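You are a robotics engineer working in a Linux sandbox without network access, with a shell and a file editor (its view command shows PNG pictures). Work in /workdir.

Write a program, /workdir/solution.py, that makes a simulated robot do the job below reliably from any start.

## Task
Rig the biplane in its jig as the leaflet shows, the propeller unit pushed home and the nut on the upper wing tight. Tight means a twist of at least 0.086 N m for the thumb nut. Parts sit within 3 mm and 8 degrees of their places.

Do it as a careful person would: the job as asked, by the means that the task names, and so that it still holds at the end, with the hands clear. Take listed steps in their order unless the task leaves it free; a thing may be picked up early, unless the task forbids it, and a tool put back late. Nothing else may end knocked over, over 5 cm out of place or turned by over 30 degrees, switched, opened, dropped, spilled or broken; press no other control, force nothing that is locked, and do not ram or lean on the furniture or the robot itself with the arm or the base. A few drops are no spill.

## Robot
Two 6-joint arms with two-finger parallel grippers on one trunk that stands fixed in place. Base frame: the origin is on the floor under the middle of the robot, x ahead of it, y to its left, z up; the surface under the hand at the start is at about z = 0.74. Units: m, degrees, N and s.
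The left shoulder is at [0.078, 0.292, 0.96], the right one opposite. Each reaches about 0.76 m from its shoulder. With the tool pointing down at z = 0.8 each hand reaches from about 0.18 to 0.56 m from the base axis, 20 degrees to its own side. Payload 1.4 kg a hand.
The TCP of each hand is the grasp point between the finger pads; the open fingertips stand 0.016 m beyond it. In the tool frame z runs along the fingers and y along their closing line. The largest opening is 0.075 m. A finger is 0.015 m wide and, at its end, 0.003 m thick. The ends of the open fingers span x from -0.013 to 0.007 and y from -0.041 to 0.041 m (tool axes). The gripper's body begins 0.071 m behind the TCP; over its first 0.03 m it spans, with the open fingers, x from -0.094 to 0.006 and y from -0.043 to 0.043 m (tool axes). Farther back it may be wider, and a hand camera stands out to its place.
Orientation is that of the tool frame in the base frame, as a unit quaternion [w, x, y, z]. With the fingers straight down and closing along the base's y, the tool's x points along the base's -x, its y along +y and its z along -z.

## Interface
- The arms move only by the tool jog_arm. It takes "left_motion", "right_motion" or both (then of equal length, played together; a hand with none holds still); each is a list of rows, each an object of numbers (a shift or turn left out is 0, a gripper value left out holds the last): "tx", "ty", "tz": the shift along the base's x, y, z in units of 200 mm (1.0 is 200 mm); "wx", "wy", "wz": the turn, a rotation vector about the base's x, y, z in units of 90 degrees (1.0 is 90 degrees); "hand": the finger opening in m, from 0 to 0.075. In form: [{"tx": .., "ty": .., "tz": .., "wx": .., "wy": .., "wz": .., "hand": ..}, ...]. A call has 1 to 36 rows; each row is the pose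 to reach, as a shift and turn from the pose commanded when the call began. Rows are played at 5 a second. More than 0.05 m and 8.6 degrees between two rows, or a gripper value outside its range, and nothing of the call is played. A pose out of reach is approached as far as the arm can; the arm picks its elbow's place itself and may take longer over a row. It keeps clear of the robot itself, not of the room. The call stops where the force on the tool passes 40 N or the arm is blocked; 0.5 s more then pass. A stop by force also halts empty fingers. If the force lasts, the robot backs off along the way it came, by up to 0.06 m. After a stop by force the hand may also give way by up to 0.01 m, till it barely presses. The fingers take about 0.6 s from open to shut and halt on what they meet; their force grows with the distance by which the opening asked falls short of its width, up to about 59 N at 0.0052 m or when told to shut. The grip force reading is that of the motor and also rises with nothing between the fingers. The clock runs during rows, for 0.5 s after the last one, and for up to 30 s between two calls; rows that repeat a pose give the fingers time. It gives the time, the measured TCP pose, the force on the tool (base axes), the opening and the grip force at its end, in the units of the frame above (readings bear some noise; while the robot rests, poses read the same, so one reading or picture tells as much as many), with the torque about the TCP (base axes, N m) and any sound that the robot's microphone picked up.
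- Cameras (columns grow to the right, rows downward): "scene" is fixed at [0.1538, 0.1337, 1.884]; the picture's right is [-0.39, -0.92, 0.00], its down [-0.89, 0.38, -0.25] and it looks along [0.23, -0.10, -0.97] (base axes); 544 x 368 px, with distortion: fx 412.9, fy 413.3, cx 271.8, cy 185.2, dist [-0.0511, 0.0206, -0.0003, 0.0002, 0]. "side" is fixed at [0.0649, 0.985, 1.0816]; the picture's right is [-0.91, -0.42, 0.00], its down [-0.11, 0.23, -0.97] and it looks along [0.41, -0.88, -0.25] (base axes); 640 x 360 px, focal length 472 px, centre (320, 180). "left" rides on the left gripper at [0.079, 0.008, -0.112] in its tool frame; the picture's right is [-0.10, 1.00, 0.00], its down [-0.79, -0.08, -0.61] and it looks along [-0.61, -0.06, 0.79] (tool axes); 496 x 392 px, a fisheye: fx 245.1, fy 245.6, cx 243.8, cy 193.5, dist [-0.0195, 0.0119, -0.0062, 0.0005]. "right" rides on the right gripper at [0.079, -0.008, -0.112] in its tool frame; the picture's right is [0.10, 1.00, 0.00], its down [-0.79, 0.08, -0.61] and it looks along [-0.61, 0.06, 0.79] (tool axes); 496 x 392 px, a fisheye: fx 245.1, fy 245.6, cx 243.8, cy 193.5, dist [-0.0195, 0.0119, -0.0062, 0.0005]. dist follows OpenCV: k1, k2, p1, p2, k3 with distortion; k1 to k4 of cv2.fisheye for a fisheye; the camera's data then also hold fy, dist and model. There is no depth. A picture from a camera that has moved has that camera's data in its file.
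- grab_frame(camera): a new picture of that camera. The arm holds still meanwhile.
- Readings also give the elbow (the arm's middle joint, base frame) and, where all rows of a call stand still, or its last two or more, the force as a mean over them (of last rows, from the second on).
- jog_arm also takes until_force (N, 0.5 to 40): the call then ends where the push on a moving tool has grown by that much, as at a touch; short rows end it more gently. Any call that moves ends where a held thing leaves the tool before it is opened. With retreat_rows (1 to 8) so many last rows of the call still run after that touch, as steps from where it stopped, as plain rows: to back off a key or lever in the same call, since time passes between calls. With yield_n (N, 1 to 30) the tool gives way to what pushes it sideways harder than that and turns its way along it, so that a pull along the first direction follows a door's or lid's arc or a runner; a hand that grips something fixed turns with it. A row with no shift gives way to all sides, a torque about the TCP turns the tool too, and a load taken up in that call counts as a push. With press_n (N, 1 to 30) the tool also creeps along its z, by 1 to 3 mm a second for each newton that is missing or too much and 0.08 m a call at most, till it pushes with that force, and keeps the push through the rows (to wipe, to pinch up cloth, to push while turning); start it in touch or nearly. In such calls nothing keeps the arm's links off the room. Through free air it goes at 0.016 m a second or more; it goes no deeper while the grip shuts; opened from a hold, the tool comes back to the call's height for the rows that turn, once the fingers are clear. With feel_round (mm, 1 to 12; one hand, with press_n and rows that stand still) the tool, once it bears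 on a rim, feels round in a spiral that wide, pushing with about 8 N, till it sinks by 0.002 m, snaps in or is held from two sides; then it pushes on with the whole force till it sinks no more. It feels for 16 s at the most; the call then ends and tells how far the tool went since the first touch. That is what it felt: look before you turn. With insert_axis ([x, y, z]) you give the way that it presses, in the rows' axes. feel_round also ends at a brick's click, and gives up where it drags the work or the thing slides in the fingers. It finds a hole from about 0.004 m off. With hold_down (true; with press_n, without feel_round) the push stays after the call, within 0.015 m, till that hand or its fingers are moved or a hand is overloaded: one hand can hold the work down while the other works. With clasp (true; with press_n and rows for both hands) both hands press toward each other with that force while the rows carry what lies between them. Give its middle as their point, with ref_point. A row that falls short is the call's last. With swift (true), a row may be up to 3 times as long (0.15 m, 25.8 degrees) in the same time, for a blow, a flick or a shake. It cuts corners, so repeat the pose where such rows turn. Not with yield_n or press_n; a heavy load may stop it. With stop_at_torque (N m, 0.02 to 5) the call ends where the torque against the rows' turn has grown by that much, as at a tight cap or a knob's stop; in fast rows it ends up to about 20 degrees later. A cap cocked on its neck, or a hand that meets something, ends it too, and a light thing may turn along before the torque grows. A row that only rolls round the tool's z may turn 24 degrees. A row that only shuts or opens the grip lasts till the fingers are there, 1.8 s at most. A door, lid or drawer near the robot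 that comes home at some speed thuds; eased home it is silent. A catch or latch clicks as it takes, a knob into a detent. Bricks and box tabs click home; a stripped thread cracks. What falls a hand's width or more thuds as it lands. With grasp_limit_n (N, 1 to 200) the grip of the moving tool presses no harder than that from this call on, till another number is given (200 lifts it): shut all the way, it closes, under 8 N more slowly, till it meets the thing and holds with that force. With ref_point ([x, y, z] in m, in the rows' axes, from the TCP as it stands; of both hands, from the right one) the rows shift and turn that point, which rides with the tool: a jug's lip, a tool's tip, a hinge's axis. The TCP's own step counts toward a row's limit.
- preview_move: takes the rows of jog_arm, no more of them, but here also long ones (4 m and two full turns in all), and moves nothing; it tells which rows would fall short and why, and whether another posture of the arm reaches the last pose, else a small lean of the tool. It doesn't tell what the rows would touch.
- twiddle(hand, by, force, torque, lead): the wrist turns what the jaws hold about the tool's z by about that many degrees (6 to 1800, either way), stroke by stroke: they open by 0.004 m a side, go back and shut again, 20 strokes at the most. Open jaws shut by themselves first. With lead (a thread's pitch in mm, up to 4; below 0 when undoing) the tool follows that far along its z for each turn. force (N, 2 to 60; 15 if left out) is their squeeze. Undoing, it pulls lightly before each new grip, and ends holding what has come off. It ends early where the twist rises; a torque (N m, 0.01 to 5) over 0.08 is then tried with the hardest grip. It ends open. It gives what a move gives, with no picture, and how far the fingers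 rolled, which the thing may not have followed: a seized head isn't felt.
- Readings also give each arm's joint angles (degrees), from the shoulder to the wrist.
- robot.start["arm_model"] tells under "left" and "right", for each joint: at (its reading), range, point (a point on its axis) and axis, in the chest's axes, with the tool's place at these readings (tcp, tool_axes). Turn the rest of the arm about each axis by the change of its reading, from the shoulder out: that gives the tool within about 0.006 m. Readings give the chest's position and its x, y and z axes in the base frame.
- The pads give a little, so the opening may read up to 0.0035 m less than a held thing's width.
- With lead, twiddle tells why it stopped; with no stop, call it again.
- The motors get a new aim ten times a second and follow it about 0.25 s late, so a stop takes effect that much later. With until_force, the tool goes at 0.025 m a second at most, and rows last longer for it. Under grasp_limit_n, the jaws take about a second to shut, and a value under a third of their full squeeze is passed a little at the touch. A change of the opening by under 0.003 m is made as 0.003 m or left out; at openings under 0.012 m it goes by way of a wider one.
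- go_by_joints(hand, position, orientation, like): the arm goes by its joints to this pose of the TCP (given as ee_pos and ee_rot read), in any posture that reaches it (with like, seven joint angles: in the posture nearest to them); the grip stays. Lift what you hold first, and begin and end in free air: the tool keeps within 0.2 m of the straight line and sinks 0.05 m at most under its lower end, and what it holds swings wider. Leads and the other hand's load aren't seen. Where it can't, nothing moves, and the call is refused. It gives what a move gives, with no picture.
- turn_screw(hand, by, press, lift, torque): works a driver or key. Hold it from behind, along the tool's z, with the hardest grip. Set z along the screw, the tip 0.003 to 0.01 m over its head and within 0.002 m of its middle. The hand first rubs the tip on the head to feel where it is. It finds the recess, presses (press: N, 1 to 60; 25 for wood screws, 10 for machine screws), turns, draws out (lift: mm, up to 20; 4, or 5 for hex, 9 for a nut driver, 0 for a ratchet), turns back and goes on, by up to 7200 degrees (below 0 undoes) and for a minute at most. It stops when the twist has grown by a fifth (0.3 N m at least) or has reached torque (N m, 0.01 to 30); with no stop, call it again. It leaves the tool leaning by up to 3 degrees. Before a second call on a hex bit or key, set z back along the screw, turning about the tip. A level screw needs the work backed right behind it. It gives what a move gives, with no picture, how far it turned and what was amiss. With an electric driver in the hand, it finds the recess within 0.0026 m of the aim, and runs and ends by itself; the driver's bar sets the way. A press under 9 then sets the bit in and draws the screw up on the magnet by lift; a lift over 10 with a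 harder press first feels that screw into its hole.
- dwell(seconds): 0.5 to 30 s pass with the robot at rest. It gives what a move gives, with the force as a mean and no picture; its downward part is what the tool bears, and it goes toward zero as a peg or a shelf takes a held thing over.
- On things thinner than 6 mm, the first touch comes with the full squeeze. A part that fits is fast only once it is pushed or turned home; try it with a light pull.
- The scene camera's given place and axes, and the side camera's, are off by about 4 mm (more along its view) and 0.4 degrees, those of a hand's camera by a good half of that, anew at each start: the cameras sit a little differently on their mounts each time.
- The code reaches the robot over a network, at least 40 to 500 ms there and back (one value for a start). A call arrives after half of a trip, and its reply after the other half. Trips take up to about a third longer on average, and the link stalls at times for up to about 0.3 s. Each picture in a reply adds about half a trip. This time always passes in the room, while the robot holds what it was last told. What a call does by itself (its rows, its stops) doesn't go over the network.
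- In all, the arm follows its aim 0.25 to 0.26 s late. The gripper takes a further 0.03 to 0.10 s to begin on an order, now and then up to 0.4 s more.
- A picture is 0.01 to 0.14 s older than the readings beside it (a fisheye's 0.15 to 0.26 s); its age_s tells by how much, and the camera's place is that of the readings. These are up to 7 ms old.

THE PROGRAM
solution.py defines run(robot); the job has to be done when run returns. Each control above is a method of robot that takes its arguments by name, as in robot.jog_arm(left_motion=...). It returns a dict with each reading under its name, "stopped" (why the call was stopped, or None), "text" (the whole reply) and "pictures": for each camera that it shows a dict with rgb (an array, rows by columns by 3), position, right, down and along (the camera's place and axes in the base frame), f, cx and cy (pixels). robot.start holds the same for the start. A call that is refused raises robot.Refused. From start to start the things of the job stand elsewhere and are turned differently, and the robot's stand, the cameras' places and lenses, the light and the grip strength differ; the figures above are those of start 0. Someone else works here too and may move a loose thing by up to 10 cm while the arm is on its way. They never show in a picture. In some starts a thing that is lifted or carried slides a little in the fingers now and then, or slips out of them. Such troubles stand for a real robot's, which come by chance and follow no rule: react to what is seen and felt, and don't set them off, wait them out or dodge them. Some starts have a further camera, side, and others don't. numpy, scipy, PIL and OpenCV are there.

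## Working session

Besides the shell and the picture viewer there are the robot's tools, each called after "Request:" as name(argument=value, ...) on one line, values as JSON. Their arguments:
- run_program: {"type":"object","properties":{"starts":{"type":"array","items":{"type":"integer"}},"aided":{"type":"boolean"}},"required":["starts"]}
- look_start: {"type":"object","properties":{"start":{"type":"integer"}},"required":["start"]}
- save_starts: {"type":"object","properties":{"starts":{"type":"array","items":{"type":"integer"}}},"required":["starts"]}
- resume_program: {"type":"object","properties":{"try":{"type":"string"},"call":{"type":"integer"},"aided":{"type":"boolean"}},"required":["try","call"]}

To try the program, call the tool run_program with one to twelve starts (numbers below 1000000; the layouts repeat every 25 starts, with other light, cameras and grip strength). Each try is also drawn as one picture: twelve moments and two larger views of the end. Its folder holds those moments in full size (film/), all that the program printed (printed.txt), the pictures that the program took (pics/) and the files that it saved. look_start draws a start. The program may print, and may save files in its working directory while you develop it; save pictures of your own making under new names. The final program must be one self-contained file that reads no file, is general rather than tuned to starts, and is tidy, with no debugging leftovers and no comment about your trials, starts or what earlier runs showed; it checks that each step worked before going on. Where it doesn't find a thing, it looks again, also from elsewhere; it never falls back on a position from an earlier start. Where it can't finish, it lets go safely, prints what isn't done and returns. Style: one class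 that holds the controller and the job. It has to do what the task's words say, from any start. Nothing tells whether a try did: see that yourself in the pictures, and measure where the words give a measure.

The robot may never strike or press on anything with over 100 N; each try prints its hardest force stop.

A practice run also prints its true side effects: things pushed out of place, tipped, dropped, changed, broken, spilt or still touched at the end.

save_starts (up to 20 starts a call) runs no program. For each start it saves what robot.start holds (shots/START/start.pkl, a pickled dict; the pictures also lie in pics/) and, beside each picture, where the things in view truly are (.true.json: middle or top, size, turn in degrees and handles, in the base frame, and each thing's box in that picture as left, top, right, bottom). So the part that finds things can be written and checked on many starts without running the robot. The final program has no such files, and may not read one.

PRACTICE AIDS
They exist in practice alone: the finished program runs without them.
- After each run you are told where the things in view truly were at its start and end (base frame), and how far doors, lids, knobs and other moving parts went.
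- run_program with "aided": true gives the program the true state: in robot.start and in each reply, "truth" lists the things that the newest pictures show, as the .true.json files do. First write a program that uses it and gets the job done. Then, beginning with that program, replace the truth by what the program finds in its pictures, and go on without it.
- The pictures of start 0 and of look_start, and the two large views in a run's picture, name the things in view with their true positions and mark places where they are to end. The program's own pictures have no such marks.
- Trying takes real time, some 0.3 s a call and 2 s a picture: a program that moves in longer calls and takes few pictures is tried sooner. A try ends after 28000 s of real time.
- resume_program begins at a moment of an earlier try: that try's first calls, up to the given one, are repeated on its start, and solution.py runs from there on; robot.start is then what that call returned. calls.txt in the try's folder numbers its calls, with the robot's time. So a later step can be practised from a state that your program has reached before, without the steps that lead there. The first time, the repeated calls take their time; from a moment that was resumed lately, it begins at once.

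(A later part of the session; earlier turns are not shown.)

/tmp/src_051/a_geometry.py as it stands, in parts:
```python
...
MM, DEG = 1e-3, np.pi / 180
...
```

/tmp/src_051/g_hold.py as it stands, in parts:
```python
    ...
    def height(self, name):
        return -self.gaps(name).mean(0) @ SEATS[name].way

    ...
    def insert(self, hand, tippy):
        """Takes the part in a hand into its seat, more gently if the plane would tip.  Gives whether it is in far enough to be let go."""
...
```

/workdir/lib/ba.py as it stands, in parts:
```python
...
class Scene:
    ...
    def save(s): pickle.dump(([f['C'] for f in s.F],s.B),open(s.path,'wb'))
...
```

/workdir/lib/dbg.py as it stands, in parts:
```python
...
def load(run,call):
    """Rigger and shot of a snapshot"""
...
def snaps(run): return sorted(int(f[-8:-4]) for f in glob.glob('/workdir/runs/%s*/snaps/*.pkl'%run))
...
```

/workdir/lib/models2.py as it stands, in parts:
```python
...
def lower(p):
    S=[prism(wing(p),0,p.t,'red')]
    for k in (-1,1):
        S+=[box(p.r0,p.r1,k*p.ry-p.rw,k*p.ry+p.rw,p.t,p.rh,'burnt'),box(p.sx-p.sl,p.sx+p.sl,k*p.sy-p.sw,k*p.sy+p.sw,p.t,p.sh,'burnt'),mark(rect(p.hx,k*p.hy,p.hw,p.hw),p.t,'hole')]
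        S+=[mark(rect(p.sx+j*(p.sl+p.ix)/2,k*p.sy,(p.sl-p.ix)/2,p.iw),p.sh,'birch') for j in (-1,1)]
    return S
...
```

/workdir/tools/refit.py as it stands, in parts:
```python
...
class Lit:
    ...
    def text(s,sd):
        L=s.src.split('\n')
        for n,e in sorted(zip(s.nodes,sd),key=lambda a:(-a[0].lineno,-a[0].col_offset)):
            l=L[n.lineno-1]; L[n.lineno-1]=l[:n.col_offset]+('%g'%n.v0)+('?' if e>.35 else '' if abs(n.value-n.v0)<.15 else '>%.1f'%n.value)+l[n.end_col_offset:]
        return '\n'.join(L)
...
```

View /tmp/m816.png

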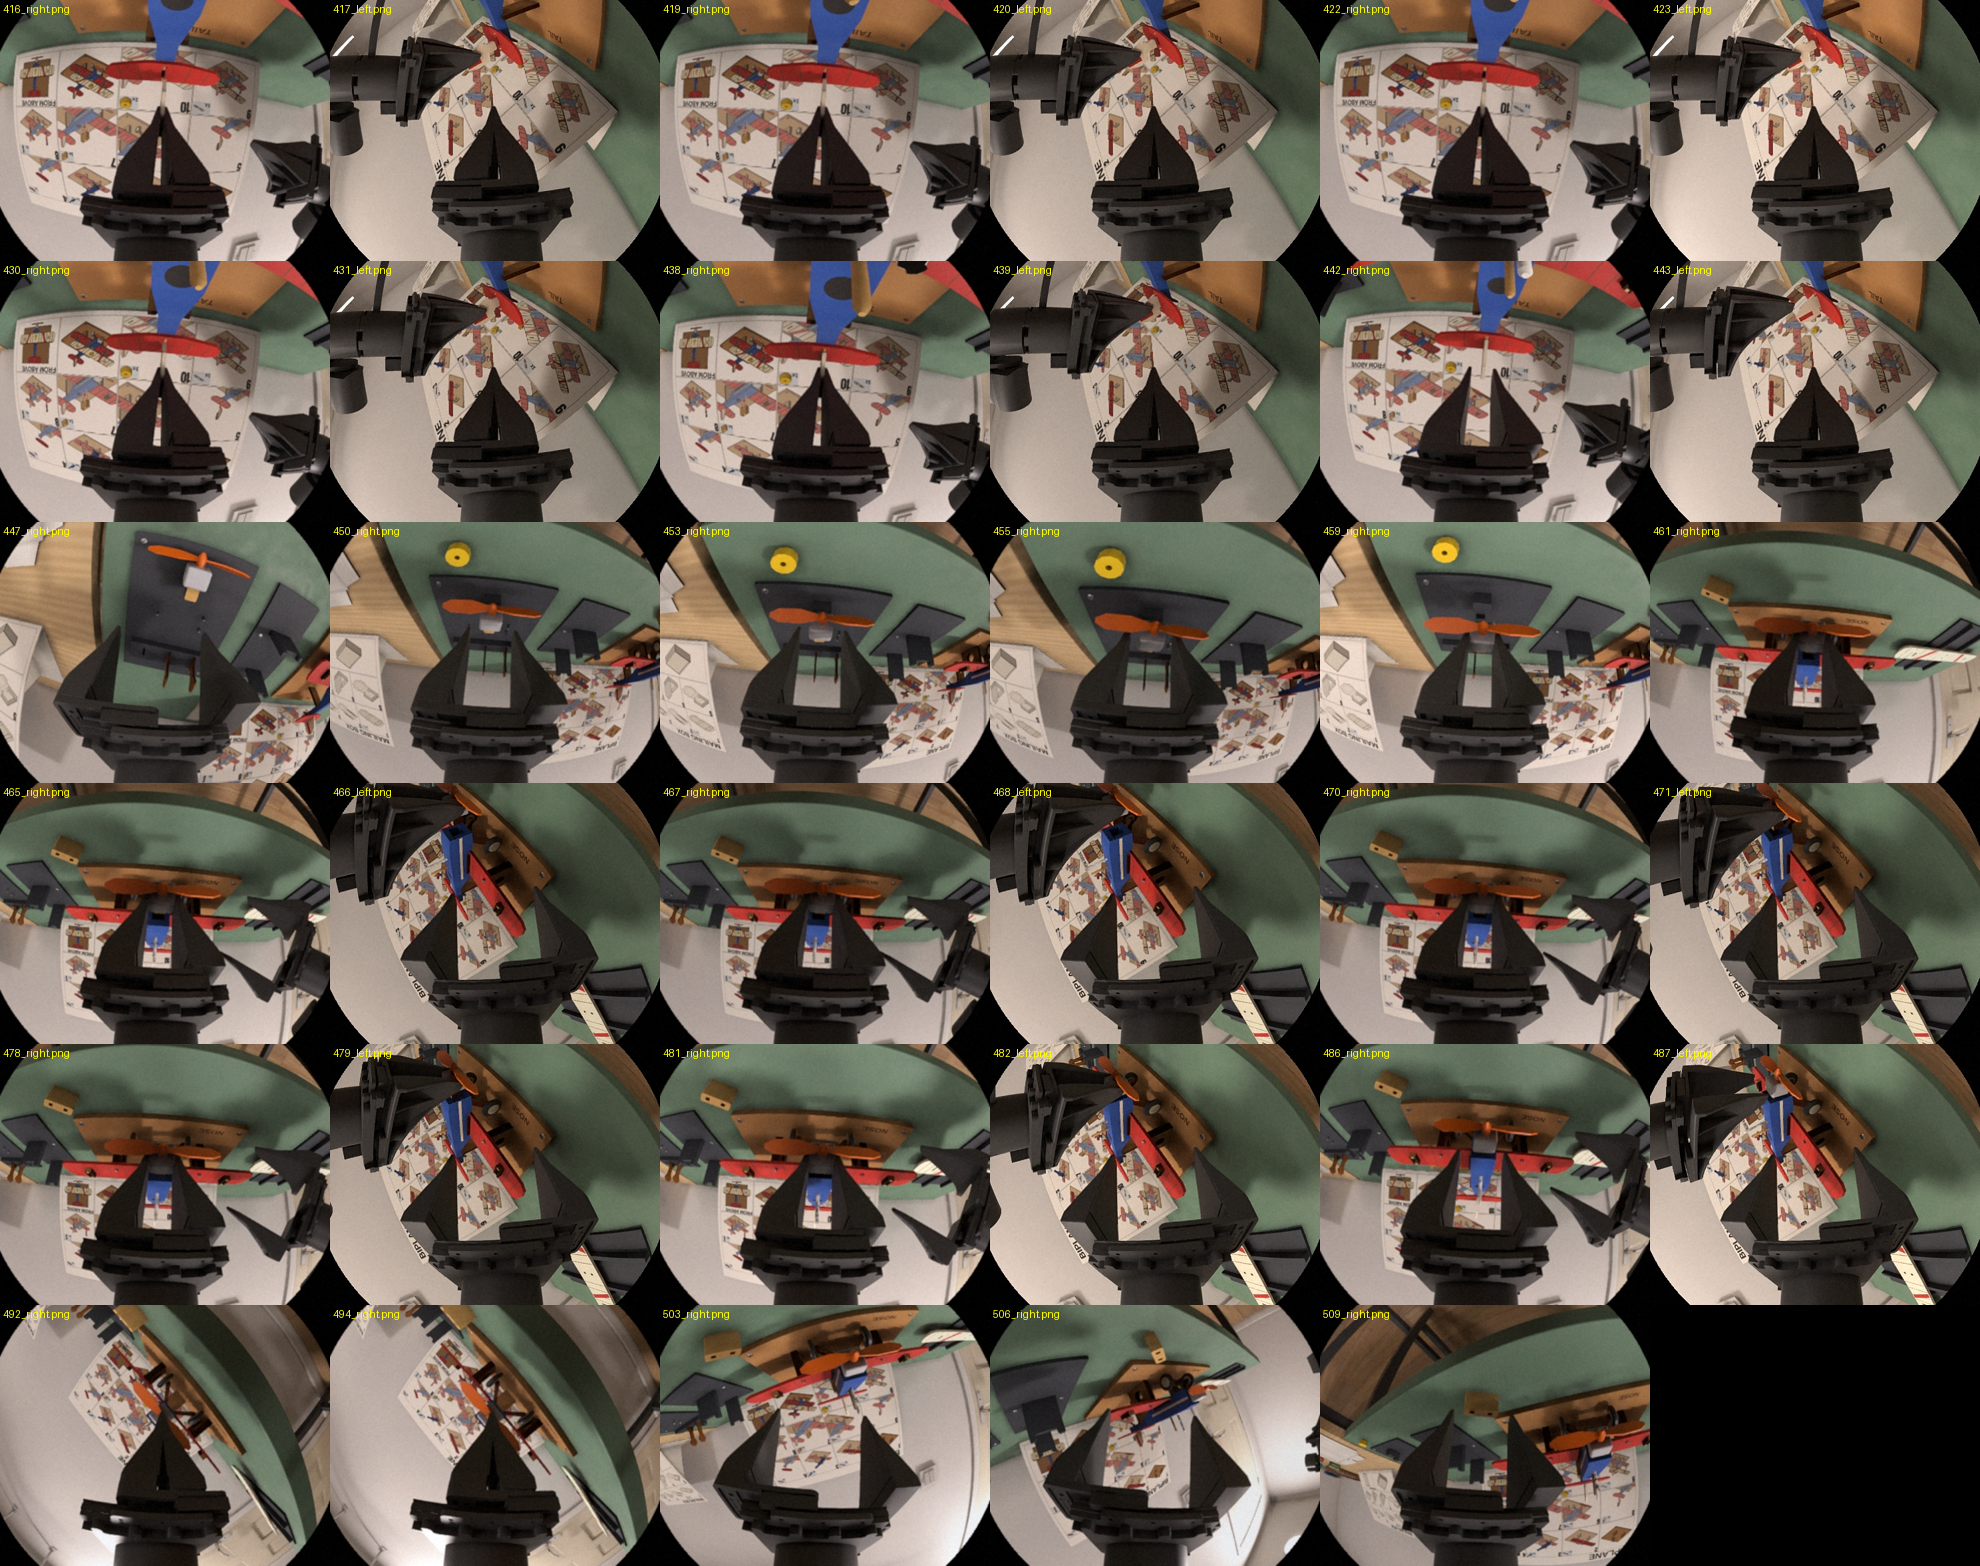

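```bash
cd /workdir; for d in runs/049_start* runs/048_start*; do echo "$d: $(grep -h -A12 '\] press ' $d/log.txt | grep 'press\|SOUND' | cut -c1-110 | tr '\n' '|') $(grep -h 'confirm propeller' $d/log.txt | tail -1 | cut -c1-130)"; done; sed -n 120,260p src/z_dev.py; grep -n "def view" -A32 src/*.py | cut -c1-220; python3 - <<'E'
import glob,os
from PIL import Image,ImageDraw
ims=[]
for s in (803,810,819,814,807,822,812,824,815,823,816):
    fs=sorted([(int(os.path.basename(f).split('_')[0]),f) for f in glob.glob('runs/051_start%d/pics/*.png'%s)])
    k,f=[x for x in fs if x[0]<=(960 if s==816 else fs[-1][0]-60)][-1]
    t=Image.open(f).convert('RGB').crop((100,30,400,230)).resize((480,320),Image.LANCZOS);ImageDraw.Draw(t).text((3,3),str(s)+' '+os.path.basename(f),fill=(0,255,255));ims.append(t)
im=Image.new('RGB',(1920,960))
for i,t in enumerate(ims): im.paste(t,(480*(i%4),320*(i//4)))
im.save('/tmp/gap.png')
E
```

```text
runs/049_start700: [483] press left 2 [-0.03  0.04  0.  ] [-44.24  32.7   17.4   36.06  16.16  46.61]|[1776] press left 2 [ 0. -0.  0.] [-22.32  15.28  47.7   -2.27 -29.59  60.75]| [1772]     confirm propeller gaps [-2.21 -0.02 -0.06 -1.85 -0.03 -0.09] rot [-0.23 -3.41 -1.69] doubt 0.23
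runs/049_start701: [384] press left 2 [0.01 0.   0.  ] [-58.7   54.99 -20.02  69.75  21.23  30.68]|[399]     pressed gaps [-1.29  1.27  1.36 -1.36  1.26  1.69] rot [ 1.6  -3.14  0.26] doubt 1.01|[401] press left 2 [ 0.01 -0.04  0.  ] [-40.42  19.1   48.98 -17.67 -22.08  37.23]|[934] press left 2 [-0.03  0.05  0.  ] [-36.77  21.06  52.15 -25.52 -30.72  39.18]| [930]     confirm propeller gaps [-1.56 -0.02  0.16 -1.06 -0.03  0.05] rot [-0.62 -3.29 -2.37] doubt 0.23
runs/049_start705: [496] press left 2 [-0.02 -0.01  0.  ] [-29.06   6.71  56.87  -4.13 -23.17  51.42]| [976]     confirm propeller gaps [-1.01  0.4  -0.09 -0.94  0.4  -0.26] rot [-0.85 -3.19 -0.3 ] doubt 0.33
runs/049_start706: [417] press left 0 [-0.96  0.71  0.  ] [-65.32  65.79 -25.45  71.49  68.13 -53.59]| [938]     confirm propeller gaps [-1.02  0.38 -0.41 -1.02  0.38 -0.61] rot [-0.96 -3.24 -0.  ] doubt 0.33
runs/049_start708: [485] press left 0 [-0.86  0.9   0.  ] [-61.34  52.68  -8.08  52.71  63.26 -55.4 ]| [975]     confirm propeller gaps [-1.1   0.22 -0.11 -1.05  0.22 -0.17] rot [-0.3  -3.17 -0.27] doubt 0.32
runs/049_start709: [387] press right 1 [ 0.02 -0.03  0.  ] [ 32.93  25.02  38.52  -5.94  25.66 -43.41]| [890]     confirm propeller gaps [-0.75 -0.07  0.05 -0.75 -0.07 -0.07] rot [-0.59 -2.67  0.02] doubt 0.30
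runs/049_start712:  
runs/049_start713: [586] press left 2 [0.05 0.04 0.  ] [-56.97  58.3  -23.86  65.62  24.3   31.53]|[1053] press left 0 [-0.99  0.99  0.  ] [-62.06  54.45 -12.31  60.36  59.15 -71.23]|[1069]     pressed gaps [-1.21  0.83 -0.73 -1.42  0.83 -0.67] rot [ 0.3  -1.34  1.  ] doubt 0.96|[1071] press left 0 [-0.87  0.93  0.  ] [-62.56  53.82 -10.89  56.68  59.35 -60.62]| [1050]     confirm propeller gaps [-1.78  0.27  0.17 -1.57  0.27  0.19] rot [ 0.05 -3.68 -1.01] doubt 0.31
runs/049_start718: [361] press left 2 [-0.02 -0.01  0.  ] [-35.25   7.35  54.33   0.52 -13.1   53.47]|[835] press left 2 [-0.03 -0.02  0.  ] [-44.96  16.39  39.57  20.08   4.67  48.19]| [830]     confirm propeller gaps [-3.41  0.07  0.1  -3.18  0.06  0.19] rot [ 0.39 -3.5  -1.1 ] doubt 0.32
runs/049_start720: [387] press right 0 [0.75 0.97 0.  ] [ 59.61  38.03  22.15  22.21 -60.71  35.89]| [883]     confirm propeller gaps [-0.73  0.1  -0.01 -0.77  0.1  -0.13] rot [-0.55 -3.3   0.19] doubt 0.29
runs/049_start721: [469] press right 1 [ 0.01 -0.01  0.  ] [ 38.7   28.98  21.68  28.59   1.04 -49.68]| [986]     confirm propeller gaps [-0.76  0.14  0.04 -0.74  0.14 -0.08] rot [-0.6  -3.15 -0.08] doubt 0.29
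runs/049_start724:  
runs/048_start602: [392] press right 0 [0.97 0.98 0.  ] [ 58.8   50.12   3.55  45.04 -61.22  18.32]|[909] press right 1 [ 0.03 -0.04  0.  ] [ 49.35  42.43   2.86  49.06 -22.26 -41.08]| [907]     confirm propeller gaps [-1.31  0.31  0.11 -1.7   0.3  -0.27] rot [-1.75 -3.41  1.94] doubt 0.32
runs/048_start604: [385] press right 1 [-0.02 -0.01  0.  ] [ 39.81  15.93  40.33  13.96   9.67 -43.25]| [900]     confirm propeller gaps [-0.8  -0.11  0.28 -0.83 -0.11  0.11] rot [-0.81 -3.47  0.17] doubt 0.32
runs/048_start607: [521] press right 1 [-0.03  0.02  0.  ] [ 29.63  11.86  56.17 -12.12  30.69 -45.75]| [2046]     confirm propeller gaps [-0.77  0.26  0.04 -0.88  0.26 -0.18] rot [-1.02 -3.69  0.54] doubt 0.25
runs/048_start609: [420] press right 1 [ 0.02 -0.01  0.  ] [ 51.72  58.02 -23.87  70.45 -22.32 -34.46]| [681]     confirm propeller gaps [-1.2   0.12 -0.36 -1.01  0.12 -0.32] rot [ 0.15 -2.98 -0.87] doubt 0.49
runs/048_start611: [370] press left 2 [-0.02  0.03  0.  ] [-54.01  30.12  18.21  29.45   6.97  34.93]| [924]     confirm propeller gaps [-0.87  0.56 -0.36 -1.14  0.56 -0.45] rot [-0.36 -3.16  1.27] doubt 0.23
runs/048_start613: [474] press left 0 [-0.95  0.87  0.  ] [-63.06  55.8  -12.88  62.85  62.6  -82.73]|[489]     pressed gaps [-1.95  0.18 -0.39 -1.19  0.16 -0.24] rot [ 0.67 -1.86 -3.67] doubt 1.03|[491] press left 0 [-0.97  0.98  0.  ] [-62.19  53.2   -9.83  54.86  58.49 -56.86]|[506]     pressed gaps [-1.3   0.63 -0.69 -1.41  0.63 -0.65] rot [ 0.21 -1.8   0.5 ] doubt 1.06|[508] press left 0 [-0.72  0.97  0.  ] [-62.06  44.85   3.36  39.8   58.18 -65.12]| [786]     confirm propeller gaps [-0.86  0.23 -0.46 -0.8   0.23 -0.57] rot [-0.52 -1.62 -0.26] doubt 0.30
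runs/048_start614:  
runs/048_start615: [370] press left 0 [-1.    0.95  0.  ] [-60.22  55.3   -6.61  54.58  61.36 -19.7 ]|[861] press left 2 [ 0.03 -0.03  0.  ] [-50.73  43.46   0.05  49.41  21.33  38.74]| [857]     confirm propeller gaps [-2.85  0.02 -0.05 -3.08  0.02 -0.07] rot [-0.08 -3.63  1.09] doubt 0.31
runs/048_start616: [391] press right 0 [0.3  0.84 0.  ] [ 55.93  34.62  30.55 -16.09 -55.77  28.7 ]|[931] press right 0 [0.49 0.75 0.  ] [ 57.63  38.61  22.98  -4.13 -62.58  39.41]| [988]     confirm propeller gaps [-0.95  0.17 -0.36 -0.89  0.17 -0.45] rot [-0.43 -2.53 -0.29] doubt 0.33
runs/048_start617: [349] press left 2 [-0.01 -0.    0.  ] [-58.38  49.1  -11.06  50.    21.32  31.37]| [888]     confirm propeller gaps [-1.09  0.12  0.03 -1.01  0.12 -0.11] rot [-0.68 -3.42 -0.34] doubt 0.29
runs/048_start622: [369] press right 0 [0.98 0.83 0.  ] [ 63.16  61.65 -16.79  64.73 -64.86  44.45]| [1077]     confirm propeller gaps [-0.75  0.11  0.07 -0.77  0.1  -0.16] rot [-1.11 -2.91  0.11] doubt 0.25
runs/048_start623: [412] press right 1 [ 0.03 -0.01  0.  ] [ 52.76  54.96 -12.71  65.6  -30.   -32.98]| [1176]     confirm propeller gaps [-0.76  0.21  0.29 -0.94  0.2  -0.01] rot [-1.39 -3.53  0.9 ] doubt 0.25
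    def take(self, name, carry):
        done = super().take(name, carry)
        hand = HANDS[carry.hand]
        log("take", name, done, "width %.1f" % (self.arms[hand].width / MM), "force", self.robot.last[hand + "_finger_force"],
            "off plan", mmdeg(difference(self.where(name) @ carry.twin @ carry.tool, self.where(hand + " tool"))))
        return done

    def inspect(self, name):
        found = super().inspect(name)
        log("inspect", name, found, *((self.relative(name), "doubt %.1f" % (self.doubt(name) / MM)) if found else ()))
        return found

    def put_down(self, hand):
        name = self.arms[hand].load
        done = super().put_down(hand)
        log("put_down", name, done, self.relative(name))
        return done

    def set_aside(self, hand):
        log("set_aside", self.arms[hand].load)
        return super().set_aside(hand)

    def relative(self, name, reference="jig"):
        m = inverse(self.where(reference)) @ self.where(name)
        return np.r_[m[:3, 3] / MM, ypr(m)]

    def checkpoint(self, label):
        os.makedirs("marks", exist_ok=True)
        pickle.dump(self.memory(), open("marks/%04d.pkl" % Spy.calls, "wb"))
        log("MARK", label, "clock", self.robot.last.get("clock"), "cpu %.0f" % time.process_time(), time.strftime("%H:%M:%S"))


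def make(robot, cls):
    robot = Spy(robot)
    if os.path.exists("/workdir/resume.txt"):
        folder, call = open("/workdir/resume.txt").read().split()
        Spy.calls = int(call)
        robot.start = pickle.load(open("/workdir/runs/%s/start.pkl" % folder, "rb"))
        pickle.dump(robot.start, open("start.pkl", "wb"))
        r = cls(robot)
        vars(r).update(pickle.load(open("/workdir/runs/%s/marks/%04d.pkl" % (folder, int(call)), "rb")))
        return r, True
    pickle.dump(robot.start, open("start.pkl", "wb"))
    return cls(robot), False


def single_thread():
    import ctypes
    cv2.setNumThreads(1)
        lib = ctypes.CDLL(path)
        for name in ("openblas_set_num_threads", "openblas_set_num_threads64_", "scipy_openblas_set_num_threads64_", "scipy_openblas_set_num_threads"):
            if hasattr(lib, name):
                getattr(lib, name)(1)


def run(robot):
    single_thread()
    r, resumed = make(robot, globals().get("Trial", Dev))
    try:
        r.work() if not hasattr(r, "trial") else r.trial(resumed)
    except Exception:
        log(traceback.format_exc())
        print(traceback.format_exc()[-100:])
    r.checkpoint("end")
src/f_move.py:187:    def viewpoints(self, hand, target, names, reference="jig", distances=(0.13, 0.22), across=0 * X, rise=-1):
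src/f_move.py-188-        """Free postures for a hand's camera to look at a point, those first that would tell most about some things
src/f_move.py-189-        and that look across any axis given and from no lower than some rise."""
src/f_move.py-190-        unknown = [] if "fuselage" in self.present else [(build([box(-150, 330, -460, 300, 0, 100, "grey")]), self.where("bench"))]
src/f_move.py-191-        n, arm, terrain = 2500, self.arms[hand], self.terrain(extra=unknown)
src/f_move.py-192-        offset = target - arm.base[:3, 3]
src/f_move.py-193-        turns = (turned(Z, np.arctan2(offset[1], offset[0])) @ turned(Y, self.rng.uniform(10, 120, n) * DEG)
src/f_move.py-194-                 @ turned(Z, self.rng.uniform(-70, 70, n) * DEG) @ turned(X, self.rng.uniform(-115, 115, n) * DEG) @ FLANGE)
src/f_move.py-195-        rays = unit(np.c_[self.rng.uniform(-0.45, 0.45, n), self.rng.uniform(-0.65, -0.15, n), np.ones(n)])
src/f_move.py-196-        local = apply(self.nodes[hand].anchor, rays * self.rng.uniform(*distances, n)[:, None])
src/f_move.py-197-        turns[:, :3, 3] = target - (turns[:, :3, :3] @ local[..., None])[..., 0]
src/f_move.py-198-        q = self.reach(hand, turns)
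src/f_move.py-199-        q = q[joint_room(q) > 4 * DEG][:900]
src/f_move.py-200-        q = q[self.fits(hand, q, terrain, 0.014 + min(2 * self.doubt(hand + " tool"), 0.03))][:150]
src/f_move.py-201-        q = q[self.apart(hand, q, 0.04)][:30]
src/f_move.py-202-        sights = unit(apply(self.frames(hand, q)[:, 6], self.nodes[hand].anchor[:3, 3]) - target)
src/f_move.py-203-        drawbacks = 0.04 * norm(q - arm.q) + 5 * (sights @ across)**2 + 8 * np.maximum(rise - sights[:, 2], 0)
src/f_move.py-204-        return q[np.argsort(self.doubts_from(hand, q, target, names, reference) * (1 + drawbacks))]
src/f_move.py-205-
src/f_move.py-206-    def doubts_from(self, hand, postures, target, names, reference):
src/f_move.py-207-        """The doubt about some things near a point that would be left after a look from each posture."""
src/f_move.py-208-        nearby = [name for name in self.present if name in names + [reference]
src/f_move.py-209-                  or name not in ("bench", "leaflet") and norm(self.middle(name) - target) < 0.2]
src/f_move.py-210-        arm, doubts = self.arms[hand], []
src/f_move.py-211-        here, state, covariance = arm.q, self.state, self.covariance
src/f_move.py-212-        for posture in postures:
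src/f_move.py-213-            self.state, self.covariance, arm.q = state.copy(), covariance.copy(), here
src/f_move.py-214-            self.assume(hand, posture)
src/f_move.py-215-            learnt = self.forecast(hand, nearby)
src/f_move.py-216-            doubts.append(sum(self.doubt(name, reference, learnt) for name in names))
src/f_move.py-217-        self.state, self.covariance, arm.q = state, covariance, here
src/f_move.py-218-        return np.array(doubts)
src/f_move.py-219-
--
src/f_move.py:229:    def view(self, hand, target, names, **options):
src/f_move.py-230-        """Brings a hand's camera to a good place for a look at a point.  Gives whether it got there."""
src/f_move.py-231-        if self.arms[hand].load is None:
src/f_move.py-232-            self.set_jaws(hand, OPEN)
src/f_move.py-233-        return any(self.travel(hand, q) for q in self.viewpoints(hand, target, names, **options)[:4])
src/f_move.py-234-
```

View /tmp/gap.png

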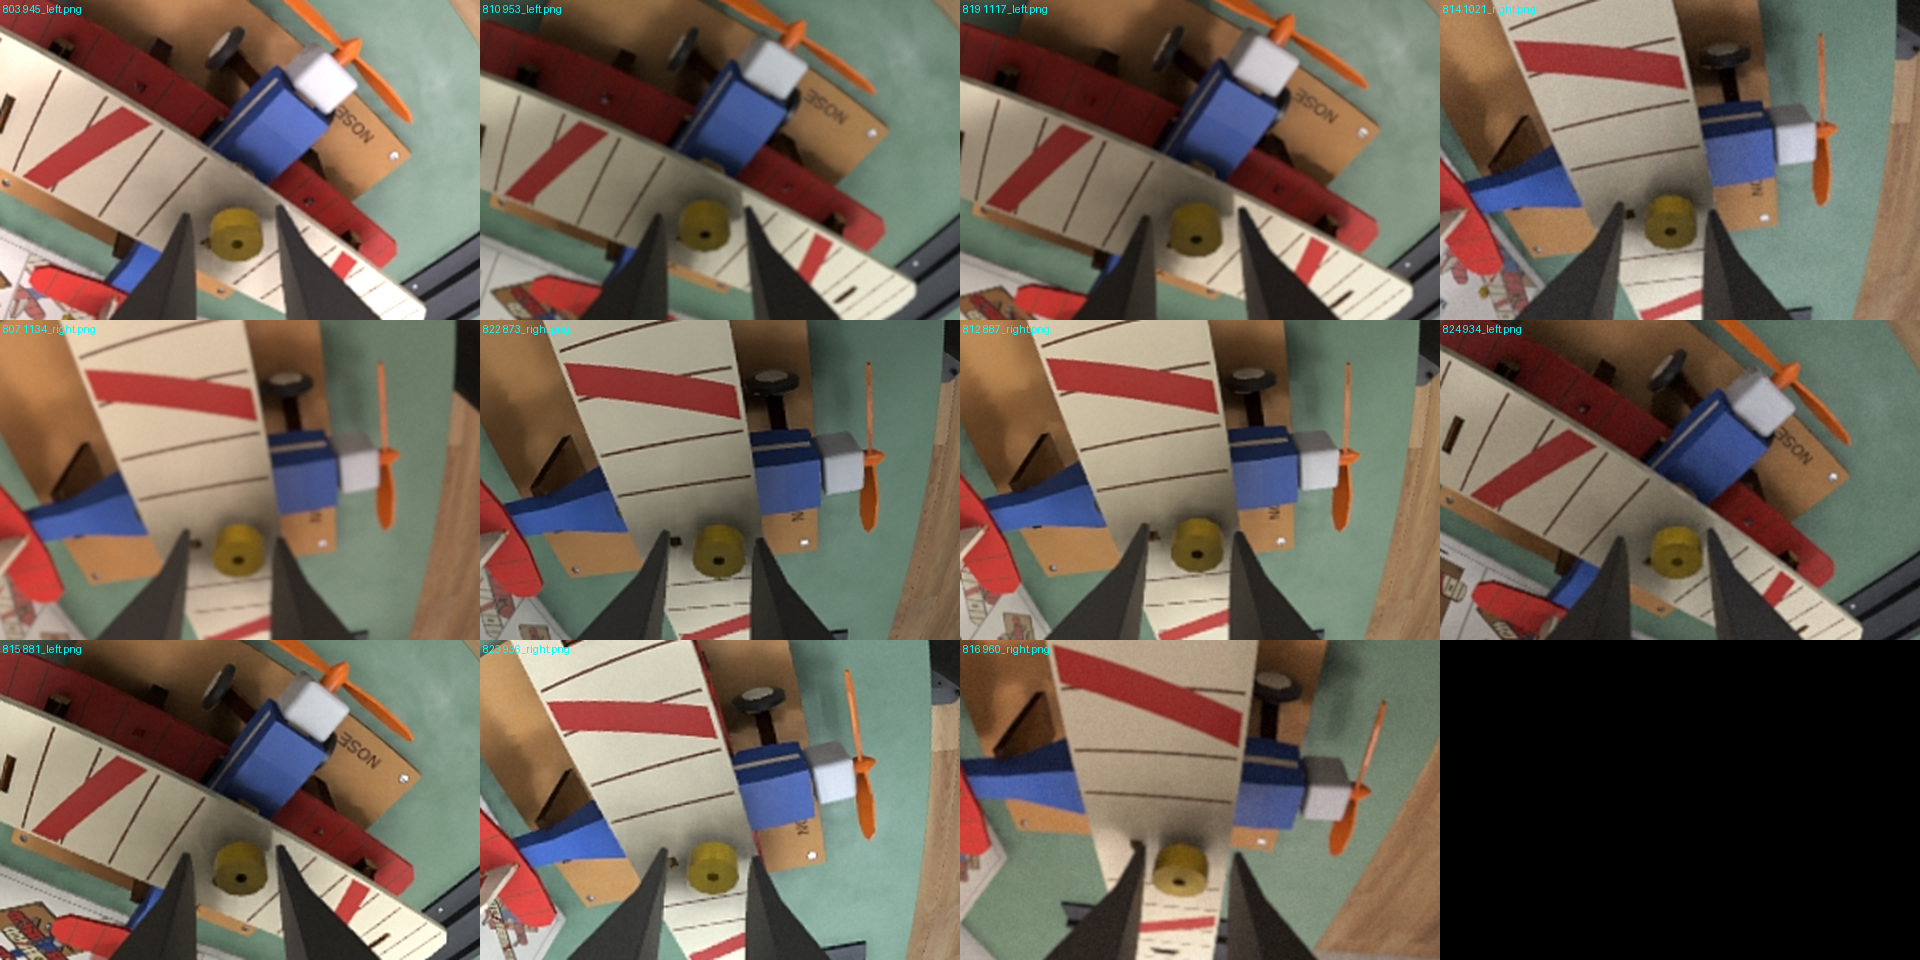

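```bash
cd /workdir; cat build.py | head -40; cat > /tmp/series.py <<'E'
import sys,glob,pickle,re,os,types
import numpy as np
src="\n".join(open(f).read() for f in sorted(glob.glob('/workdir/src/*.py')))
E
ls tools; sed -n 1,40p tools/common.py 2>/dev/null; for d in runs/049_start* runs/048_start*; do echo "$d: $(awk '/MARK ready nut/{f=1} f&&/swung|shaken|lowered|drawn|ABORT|MARK (ready|inserted|entered) nut/{print} /MARK inserted nut/{f=0}' $d/log.txt | sed 's/ rot.*//; s/ clock.*//; s/  */ /g' | head -9 | tr '\n' '|')"; done
```

```text
import glob,sys,re
src=''.join(open(f).read() for f in sorted(glob.glob('/workdir/src/[a-x]_*.py')))
clean=''.join(l for l in src.splitlines(True) if not re.match(r'\s+(log|self\.show|self\.checkpoint)\(',l))
open('/workdir/lib/core.py','w').write(clean)
if len(sys.argv)>1 and sys.argv[1]=='final': open('/workdir/solution.py','w').write(clean)
else: open('/workdir/solution.py','w').write(src+open('/workdir/src/z_dev.py').read()+(open(sys.argv[1]).read() if len(sys.argv)>1 else ''))
cl.py
crop.py
ed.py
fl.py
fr.py
gd.py
hy.py
ins.py
kfit.py
lay.py
lf.py
lg.sh
lint.py
mont.py
nutlog.py
oor.py
ortho.py
pl.py
pl2.py
plot.py
pm.py
refit.py
rf.py
sc.py
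sn.py
tr.py
truths.py
tv.py
zoom.py
runs/049_start700: [1570] MARK ready nut|[1592] swung gaps [-0.04 0.02 -0.33]|[1592] MARK entered nut|[1592] MARK inserted nut|
runs/049_start701: [720] MARK ready nut|[756] swung gaps [-0.06 0.13 1.69]|[756] MARK entered nut|[759] lowered gaps [-0.11 -0.18 -0.01]|[759] MARK inserted nut|
runs/049_start705: [764] MARK ready nut|[782] swung gaps [-0.2 -0.31 1.69]|[782] MARK entered nut|[785] lowered gaps [-0.32 -0.26 -0.51]|[785] MARK inserted nut|
runs/049_start706: [739] MARK ready nut|[761] swung gaps [-0.28 -0.28 1.06]|[761] MARK entered nut|[764] lowered gaps [ 0.35 0.03 -0.36]|[764] MARK inserted nut|
runs/049_start708: [755] MARK ready nut|[782] swung gaps [-0.54 -0.49 1.72]|[782] MARK entered nut|[785] lowered gaps [-0.25 -0.24 -0.75]|[785] MARK inserted nut|
runs/049_start709: [671] MARK ready nut|[706] swung gaps [-0.52 -0.05 0.31]|[706] MARK entered nut|[706] MARK inserted nut|
runs/049_start712: 
runs/049_start713: [868] MARK ready nut|[891] swung gaps [-0.3 -0.48 -0.3 ]|[891] MARK entered nut|[891] MARK inserted nut|
runs/049_start718: [626] MARK ready nut|[649] swung gaps [0.31 0.38 1. ]|[649] MARK entered nut|[652] lowered gaps [ 0.97 0.93 -0.74]|[652] MARK inserted nut|
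runs/049_start720: [665] MARK ready nut|[689] swung gaps [-0.45 -0.34 1.35]|[689] MARK entered nut|[692] lowered gaps [ 0.18 -0.02 -0.93]|[692] MARK inserted nut|
runs/049_start721: [778] MARK ready nut|[813] swung gaps [ 0.37 0.19 -0.39]|[813] MARK entered nut|[813] MARK inserted nut|
runs/049_start724: 
runs/048_start602: [719] MARK ready nut|[737] swung gaps [ 0.02 -0.18 0.31]|[737] MARK entered nut|[737] MARK inserted nut|
runs/048_start604: [693] MARK ready nut|[716] swung gaps [-0.25 0.03 1.66]|[716] MARK entered nut|[719] lowered gaps [ 0.47 0.64 -0.35]|[719] MARK inserted nut|
runs/048_start607: [933] MARK ready nut|[965] swung gaps [ 5.34 -1.84 5.61]|[969] shaken gaps [8.88 0.93 3.1 ]|[999] swung gaps [ 2.8 -0.59 1.27]|[1003] shaken gaps [ 3.26 -0.26 0.53]|[1031] swung gaps [ 3.67 -1.41 6.17]|[1035] shaken gaps [5.72 0.2 5.21]|[1065] swung gaps [ 4.14 -1.17 5.92]|[1069] shaken gaps [ 6.18 -0.29 4.6 ]|
runs/048_start609: 
runs/048_start611: [682] MARK ready nut|[711] swung gaps [-0.32 -0.09 2.53]|[715] shaken gaps [ 0.31 0.59 -0.93]|[715] MARK entered nut|[715] MARK inserted nut|
runs/048_start613: 
runs/048_start614: 
runs/048_start615: [669] MARK ready nut|[689] swung gaps [-0. 0. -0.26]|[689] MARK entered nut|[689] MARK inserted nut|
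runs/048_start616: [658] MARK ready nut|[688] swung gaps [ 0.38 0.09 -0.39]|[688] MARK entered nut|[688] MARK inserted nut|
runs/048_start617: [665] MARK ready nut|[694] swung gaps [ 0.33 -0.88 -0.74]|[694] MARK entered nut|[694] MARK inserted nut|
runs/048_start622: [654] MARK ready nut|[669] ABORT level 1 upset 0 belied 1 0 gaps [ 2.23 2.23 11.32]|[697] swung gaps [3.44 2.54 5.85]|[701] shaken gaps [4.14 2.65 5.91]|[731] ABORT level 1 upset 0 belied 0 0 gaps [-1.13 2.05 10.5 ]|[757] swung gaps [3.02 3.05 5.25]|[761] shaken gaps [3.38 2.95 5.27]|[771] ABORT level 1 upset 0 belied 0 0 gaps [ 0.52 1.74 10.39]|[774] ABORT level 1 upset 0 belied 0 0 gaps [-0.02 -1.03 11.28]|
runs/048_start623: [951] MARK ready nut|[972] swung gaps [ 0.03 0.69 -0.17]|[972] MARK entered nut|[972] MARK inserted nut|
```

```bash
cd /workdir; head -30 tools/sn.py; cat tools/ed.py; cat tools/nutlog.py | head -30
```

```text
"""sn.py run cols scale call[:name[:half_mm]]... -> v/a.png ; 'all' for every snapshot; suffix ! = no dots"""
import sys; sys.path.insert(0,'/workdir/lib')
from dbg import *
import os; os.path.exists('/workdir/v/a.png') and os.remove('/workdir/v/a.png')
run,cols,scale=sys.argv[1],int(sys.argv[2]),float(sys.argv[3]); items=sys.argv[4:]
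if items==['all']: items=list(map(str,snaps(run)))
ims=[]
for it in items:
    dots=not it.endswith('!'); a=it.rstrip('!').split(':'); r,shot=load(run,a[0])
    if len(a)==1: ims.append(draw(r,shot,scale,text='%s %s'%(a[0],shot.camera),dots=dots))
    else:
        nm=a[1].replace('_',' '); off=np.array(eval(a[3]))*MM if len(a)>3 else None
        p=apply(r.where(nm),off) if off is not None else r.where(nm)[:3,3] if nm.endswith('tool') else r.middle(nm)
        ims.append(around(r,shot,p,float(a[2])*MM if len(a)>2 else .05,int(400*scale),text='%s %s'%(a[0],shot.camera),dots=dots))
cv2.imwrite('/workdir/v/a.png',tile(ims,cols))
def sub(f,a,b,n=1):
    f='/workdir/src/'+f if '/' not in f else f
    s=open(f).read(); assert s.count(a)>=1,(f,a); assert n==0 or s.count(a)==1,('many',f,a); open(f,'w').write(s.replace(a,b))
def cut(f,a,b,new):
    """replace from the start of a up to (not including) b"""
    f='/workdir/src/'+f if '/' not in f else f
    s=open(f).read(); i=s.index(a); j=len(s) if b is None else s.index(b,i+1); open(f,'w').write(s[:i]+new+s[j:])
import sys,re; sys.path.insert(0,'/workdir/lib')
from dbg import *
import os
for run in sys.argv[1:]:
    reps=replies(run); d=glob.glob('/workdir/runs/%s*'%run)[0]
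    st={int(m.group(1)):m.group(2) for m in (re.match(r'\[(\d+)\] (stroke.*?) nut',l) for l in open(d+'/log.txt')) if m}
    tr=[(c,[x for x in rep['truth'] if x['name']=='thumb nut']) for c,k,kw,rep in reps if k=='grab_frame' and rep.get('truth')]
    tr=[(c,x[0]) for c,x in tr if x]
    print('==',run, {k:v for k,v in tr[-1][1].items() if k not in ('box',)})
    cs=sorted(st)
    out=[]
    for c in cs:
        b=[x for cc,x in tr if cc<c][-1]; a=[x for cc,x in tr if cc>c]
        if not a: continue
        a=a[0]
        out.append('%d %s | yaw %+.0f z %.1f'%(c,st[c],((a.get('yaw',0)-b.get('yaw',0))+180)%360-180,a['centre'][2]*1000))
    print('\n'.join(out[-int(os.environ.get('N',5)):]))
```

```bash
cd /workdir; cat > /tmp/series.py <<'E'
import sys; sys.path.insert(0,'/workdir/lib')
from dbg import *
import re
for run in sys.argv[1:]:
    d=glob.glob('/workdir/runs/%s*'%run)[0]
    log=open(d+'/log.txt').read()
    marks={m.group(2):int(m.group(1)) for m in reversed(list(re.finditer(r'\[(\d+)\] MARK (.*?) clock',log)))}
    s=[int(x) for x in snaps(run)]
    out=[]
    pts=[(k,marks[k]) for k in ('fitted propeller','fitted pylon','fitted right strut','fitted upper wing','fitted nut','stance') if k in marks]
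    if 'stance' in marks and 'tight' in marks:
        pts+=[('s',c) for c in np.linspace(marks['stance']+2,marks['tight'],7).astype(int)]
    for k,c in pts:
        c=max(x for x in s if x<=c)
        r,shot=load(run,str(c))
        out.append('%s@%d %.1f'%(k.replace('fitted ','')[:5],c,r.height('propeller')/MM))
    print(run,' '.join(out),flush=True)
E
(timeout 60 python3 /tmp/series.py 049_start718 048_start615 049_start700 049_start713 049_start709 & timeout 60 python3 /tmp/series.py 049_start701 048_start602 048_start616 049_start705 048_start617; wait)
```

```text
049_start718 prope@376 0.9 pylon@425 1.0 right@551 0.9 upper@601 1.0 nut@656 1.2 stanc@660 1.2 s@662 1.3 s@687 1.1 s@712 1.2 s@736 1.2 s@767 2.3 s@792 3.0 s@813 3.3
049_start701 prope@415 0.7 pylon@508 0.8 right@634 0.7 upper@696 1.0 nut@763 0.8 stanc@768 0.9 s@771 1.0 s@795 1.1 s@819 1.4 s@843 1.6 s@866 1.7 s@891 1.5 s@915 1.4
048_start615 prope@383 0.6 pylon@437 0.8 right@580 0.9 upper@645 0.7 nut@693 1.1 stanc@698 1.2 s@701 1.3 s@724 1.7 s@748 2.1 s@772 2.5 s@798 2.6 s@817 3.0 s@842 3.1
048_start602 prope@407 0.5 pylon@459 0.6 right@638 0.9 upper@692 0.7 nut@741 0.5 stanc@747 2.7 s@749 2.9 s@773 2.9 s@797 2.8 s@821 2.7 s@849 2.6 s@872 2.3 s@894 2.0
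049_start700 prope@499 0.6 pylon@1334 1.1 right@1483 0.7 upper@1546 0.8 nut@1596 1.0 stanc@1600 1.0 s@1603 1.1 s@1626 1.1 s@1652 1.1 s@1681 1.4 s@1707 1.6 s@1736 1.8 s@1756 2.0
048_start616 prope@402 0.7 pylon@455 0.5 right@580 0.6 upper@635 0.8 nut@692 1.1 stanc@697 1.1 s@704 1.2 s@750 1.5 s@795 1.3 s@836 4.1 s@888 18.8 s@934 2.7 s@974 0.8
049_start713 prope@598 0.6 pylon@655 0.7 right@782 0.9 upper@843 0.8 nut@895 0.9 stanc@900 1.0 s@904 1.1 s@926 1.2 s@950 1.5 s@968 1.6 s@993 1.6 s@1018 1.5 s@1036 1.6
049_start705 prope@510 1.1 pylon@552 0.8 right@679 0.8 upper@741 0.7 nut@789 0.9 stanc@793 0.9 s@797 1.0 s@826 1.1 s@851 1.1 s@882 1.0 s@906 1.1 s@936 1.0 s@956 0.9
049_start709 prope@404 0.7 pylon@454 1.0 right@590 0.8 upper@651 0.9 nut@710 0.8 stanc@714 0.9 s@718 0.9 s@743 0.8 s@765 0.8 s@796 0.8 s@826 0.6 s@846 0.7 s@877 0.7
048_start617 prope@364 0.8 pylon@426 0.4 right@570 0.7 upper@636 0.6 nut@698 1.0 stanc@702 1.0 s@709 1.0 s@733 1.0 s@760 1.3 s@788 1.3 s@821 1.3 s@850 1.4 s@873 1.1
```

```bash
cd /workdir; ls; grep -h "SOUND" runs/*/log.txt | sed 's/^\[[0-9]*\] //' | sed 's/[0-9.]* s//g' | sort | uniq -c | sort -rn | head -20; grep -il "click" runs/*/log.txt runs/*/printed.txt runs/*/calls.txt 2>/dev/null | head; grep -n -i "propeller\|MARK" runs/048_start616/log.txt | sed -n '/stance/,$p' | cut -c1-170 | head -30; ls trials* tr* 2>/dev/null | head -40; grep -l "SPINNER" *.py trials/*.py /tmp/*.py 2>/dev/null
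```

```text
__pycache__
build.py
fit.json
lib
pics
runs
shots
solution.py
src
start0
tools
v
      4 SOUND ['heard: thud, thud']
      3 SOUND ['heard: thud']
      2 SOUND ['heard: thud, thud, thud, thud']
      1 SOUND ['heard: crash']
688:[703] MARK stance clock 1352.2 cpu 269 01:50:35
766:[819] refit propeller 0.32 -> 0.64 [-1.   -0.25 -0.27  0.08 -0.47  3.07]
779:[836] refit propeller 0.30 -> 0.62 [-1.7  -0.24  0.24 -0.39 -0.6   1.6 ]
804:[867] MARK trouble clock 1794.5 cpu 278 02:02:22
807:[874]     confirm propeller gaps [-3.75  0.81 -0.67 -4.74  0.77 -0.85] rot [-0.68 -4.16  4.78] doubt 0.50
809:[876] search propeller right False
810:[876] inspect propeller False
811:[876]     DISPLACED propeller gaps [-3.75  0.62 -0.8  -4.77  0.57 -1.  ] rot [-0.77 -4.15  4.93] doubt 0.45
815:[878] search propeller right True [-77.53  -1.89  14.09   5.28  -1.1    0.14]
817:[881] inspect propeller True [-76.09  -2.1   13.65   6.55  -7.43   0.15] doubt 0.4
818:[881] plan propeller left seat 2.3 lean 38 30 at [-11.46   0.     4.02] 7.2s
820:[883] inspect propeller True [-76.1   -2.07  13.62   6.57  -7.65  -0.  ] doubt 0.3
821:[883] plan propeller right seat 2.3 lean 37 29 at [-11.85   0.     4.88] 7.4s
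828:[893] take propeller True width 21.3 force 30.4 off plan [ 0.6  -0.26 -0.41 -0.57 -0.85 -0.85]
832:[899] MARK ready propeller clock 1903.3 cpu 308 02:04:22
864:[920] MARK entered propeller clock 1924.7 cpu 312 02:05:02
870:[923] MARK inserted propeller clock 1928.2 cpu 313 02:05:09
873:[927]     confirm propeller gaps [-2.64  0.55 -0.38 -2.67  0.55 -0.37] rot [ 0.04 -3.27  0.14] doubt 0.59
881:[943] inspect propeller True [-58.1    0.74  60.28   0.09  -1.84  -0.24] doubt 1.2
882:[943] MARK fitted propeller clock 1974.3 cpu 316 02:05:49
888:[950] MARK stance clock 1993.8 cpu 317 02:06:02
910:[981] MARK tight clock 2056.1 cpu 318 02:07:29
913:[988]     confirm propeller gaps [-0.95  0.17 -0.36 -0.89  0.17 -0.45] rot [-0.43 -2.53 -0.29] doubt 0.33
916:[989] MARK end clock 2093.8 cpu 321 02:07:52
solution.py
/tmp/core_a.py
/tmp/sol_051.py
```

```bash
cd /workdir; tail -25 runs/049_start718/printed.txt | cut -c1-250; ls runs/049_start718 runs/051_start816; grep -rn -i "propeller" runs/049_start718/pics/000_scene.true.json shots/0/pics/*.true.json 2>/dev/null | cut -c1-100 | head -3; python3 - <<'E'
import json,glob
for f in glob.glob('/workdir/shots/*/pics/*scene*.true.json')[:1]:
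    for t in json.load(open(f)) if isinstance(json.load(open(f)),list) else json.load(open(f)).get('things',[]):
        if 'prop' in str(t).lower(): print(t)
E
sed -n '/MARK tight/,$p' runs/049_start718/log.txt | cut -c1-200 | head -40
```

```text
runs/049_start718:
calls.txt
film
film.png
log.txt
marks
pics
printed.txt
replies.pkl
snaps
solution.py
start.pkl

runs/051_start816:
calls.txt
film
film.png
pics
printed.txt
solution.py
shots/0/pics/000_left.true.json:1:{"time_s": 0.0, "things": [{"name": "lower wing", "centre": [0.395
shots/0/pics/000_right.true.json:1:{"time_s": 0.0, "things": [{"name": "lower wing", "centre": [0.39
shots/0/pics/000_scene.true.json:1:{"time_s": 0.0, "things": [{"name": "lower wing", "centre": [0.39
{'name': 'propeller unit', 'centre': [0.411, -0.25, 0.771], 'size': [0.096, 0.048, 0.022], 'yaw': -90.0, 'tilt': 0, 'foot_top_z': [0.76, 0.782], 'box': [355, 179, 391, 197]}
[820] MARK tight clock 1582.8 cpu 218 03:48:00
[825] look left q 0.62 jig 78/0.68 LW 77/0.49 tai 22/0.58 fin 11/0.69 LS 13/0.41 RS 4/0.21 UW 73/0.70 fus 70/0.55 pro 35/0.60 pyl 3/0.55 nut 23/0.59
[830] look right q 0.67 jig 107/0.73 LW 61/0.62 tai 22/0.53 fin 14/0.76 RS 10/0.65 UW 51/0.84 fus 74/0.53 pro 25/0.60 nut 16/0.46
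[830]     confirm propeller gaps [-3.41  0.07  0.1  -3.18  0.06  0.19] rot [ 0.39 -3.5  -1.1 ] doubt 0.32
[830]     confirm fin gaps [ 0.11 -0.03 -0.5   0.11 -0.04 -0.81] rot [-0.1   1.49 -0.04] doubt 0.38
[830]     confirm lower wing gaps [-0.3   0.3   0.22  0.05  0.3   0.19] rot [-0.02  0.12 -0.18] doubt 0.30
[835] press left 2 [-0.03 -0.02  0.  ] [-44.96  16.39  39.57  20.08   4.67  48.19]
[836] look left q 0.60 jig 79/0.70 LW 104/0.53 tai 27/0.52 fin 8/0.83 LS 8/0.12 RS 10/0.43 UW 68/0.83 fus 95/0.57 pro 85/0.55 pyl 9/0.40 nut 30/0.54
[837] settle left True [-0.29 -0.71  0.65 -0.16 -0.01 -0.18] in 1
[838] look left q 0.59 jig 66/0.67 LW 105/0.55 tai 33/0.55 fin 10/0.80 LS 8/0.13 RS 9/0.44 UW 74/0.84 fus 107/0.52 pro 71/0.57 pyl 9/0.42 nut 32/0.54
[840]       nudge [ 0.    0.    0.    0.    0.   -0.62] got [-0.11 -0.01 -0.02  0.01  0.03 -0.69]
[840] settle left True [-0.2   0.63  0.09  0.25  0.16 -0.69] in 2
[848] look left q 0.62 jig 123/0.67 LW 107/0.60 tai 5/0.80 fin 6/0.66 LS 23/0.45 RS 24/0.41 UW 70/0.83 fus 64/0.31 pyl 9/0.34 nut 27/0.56 pro 88/0.51
[848] inspect propeller True [-58.13   0.98  60.39  -0.24  -1.41   0.09] doubt 1.1
[849] MARK end clock 1669.7 cpu 224 03:48:46
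```

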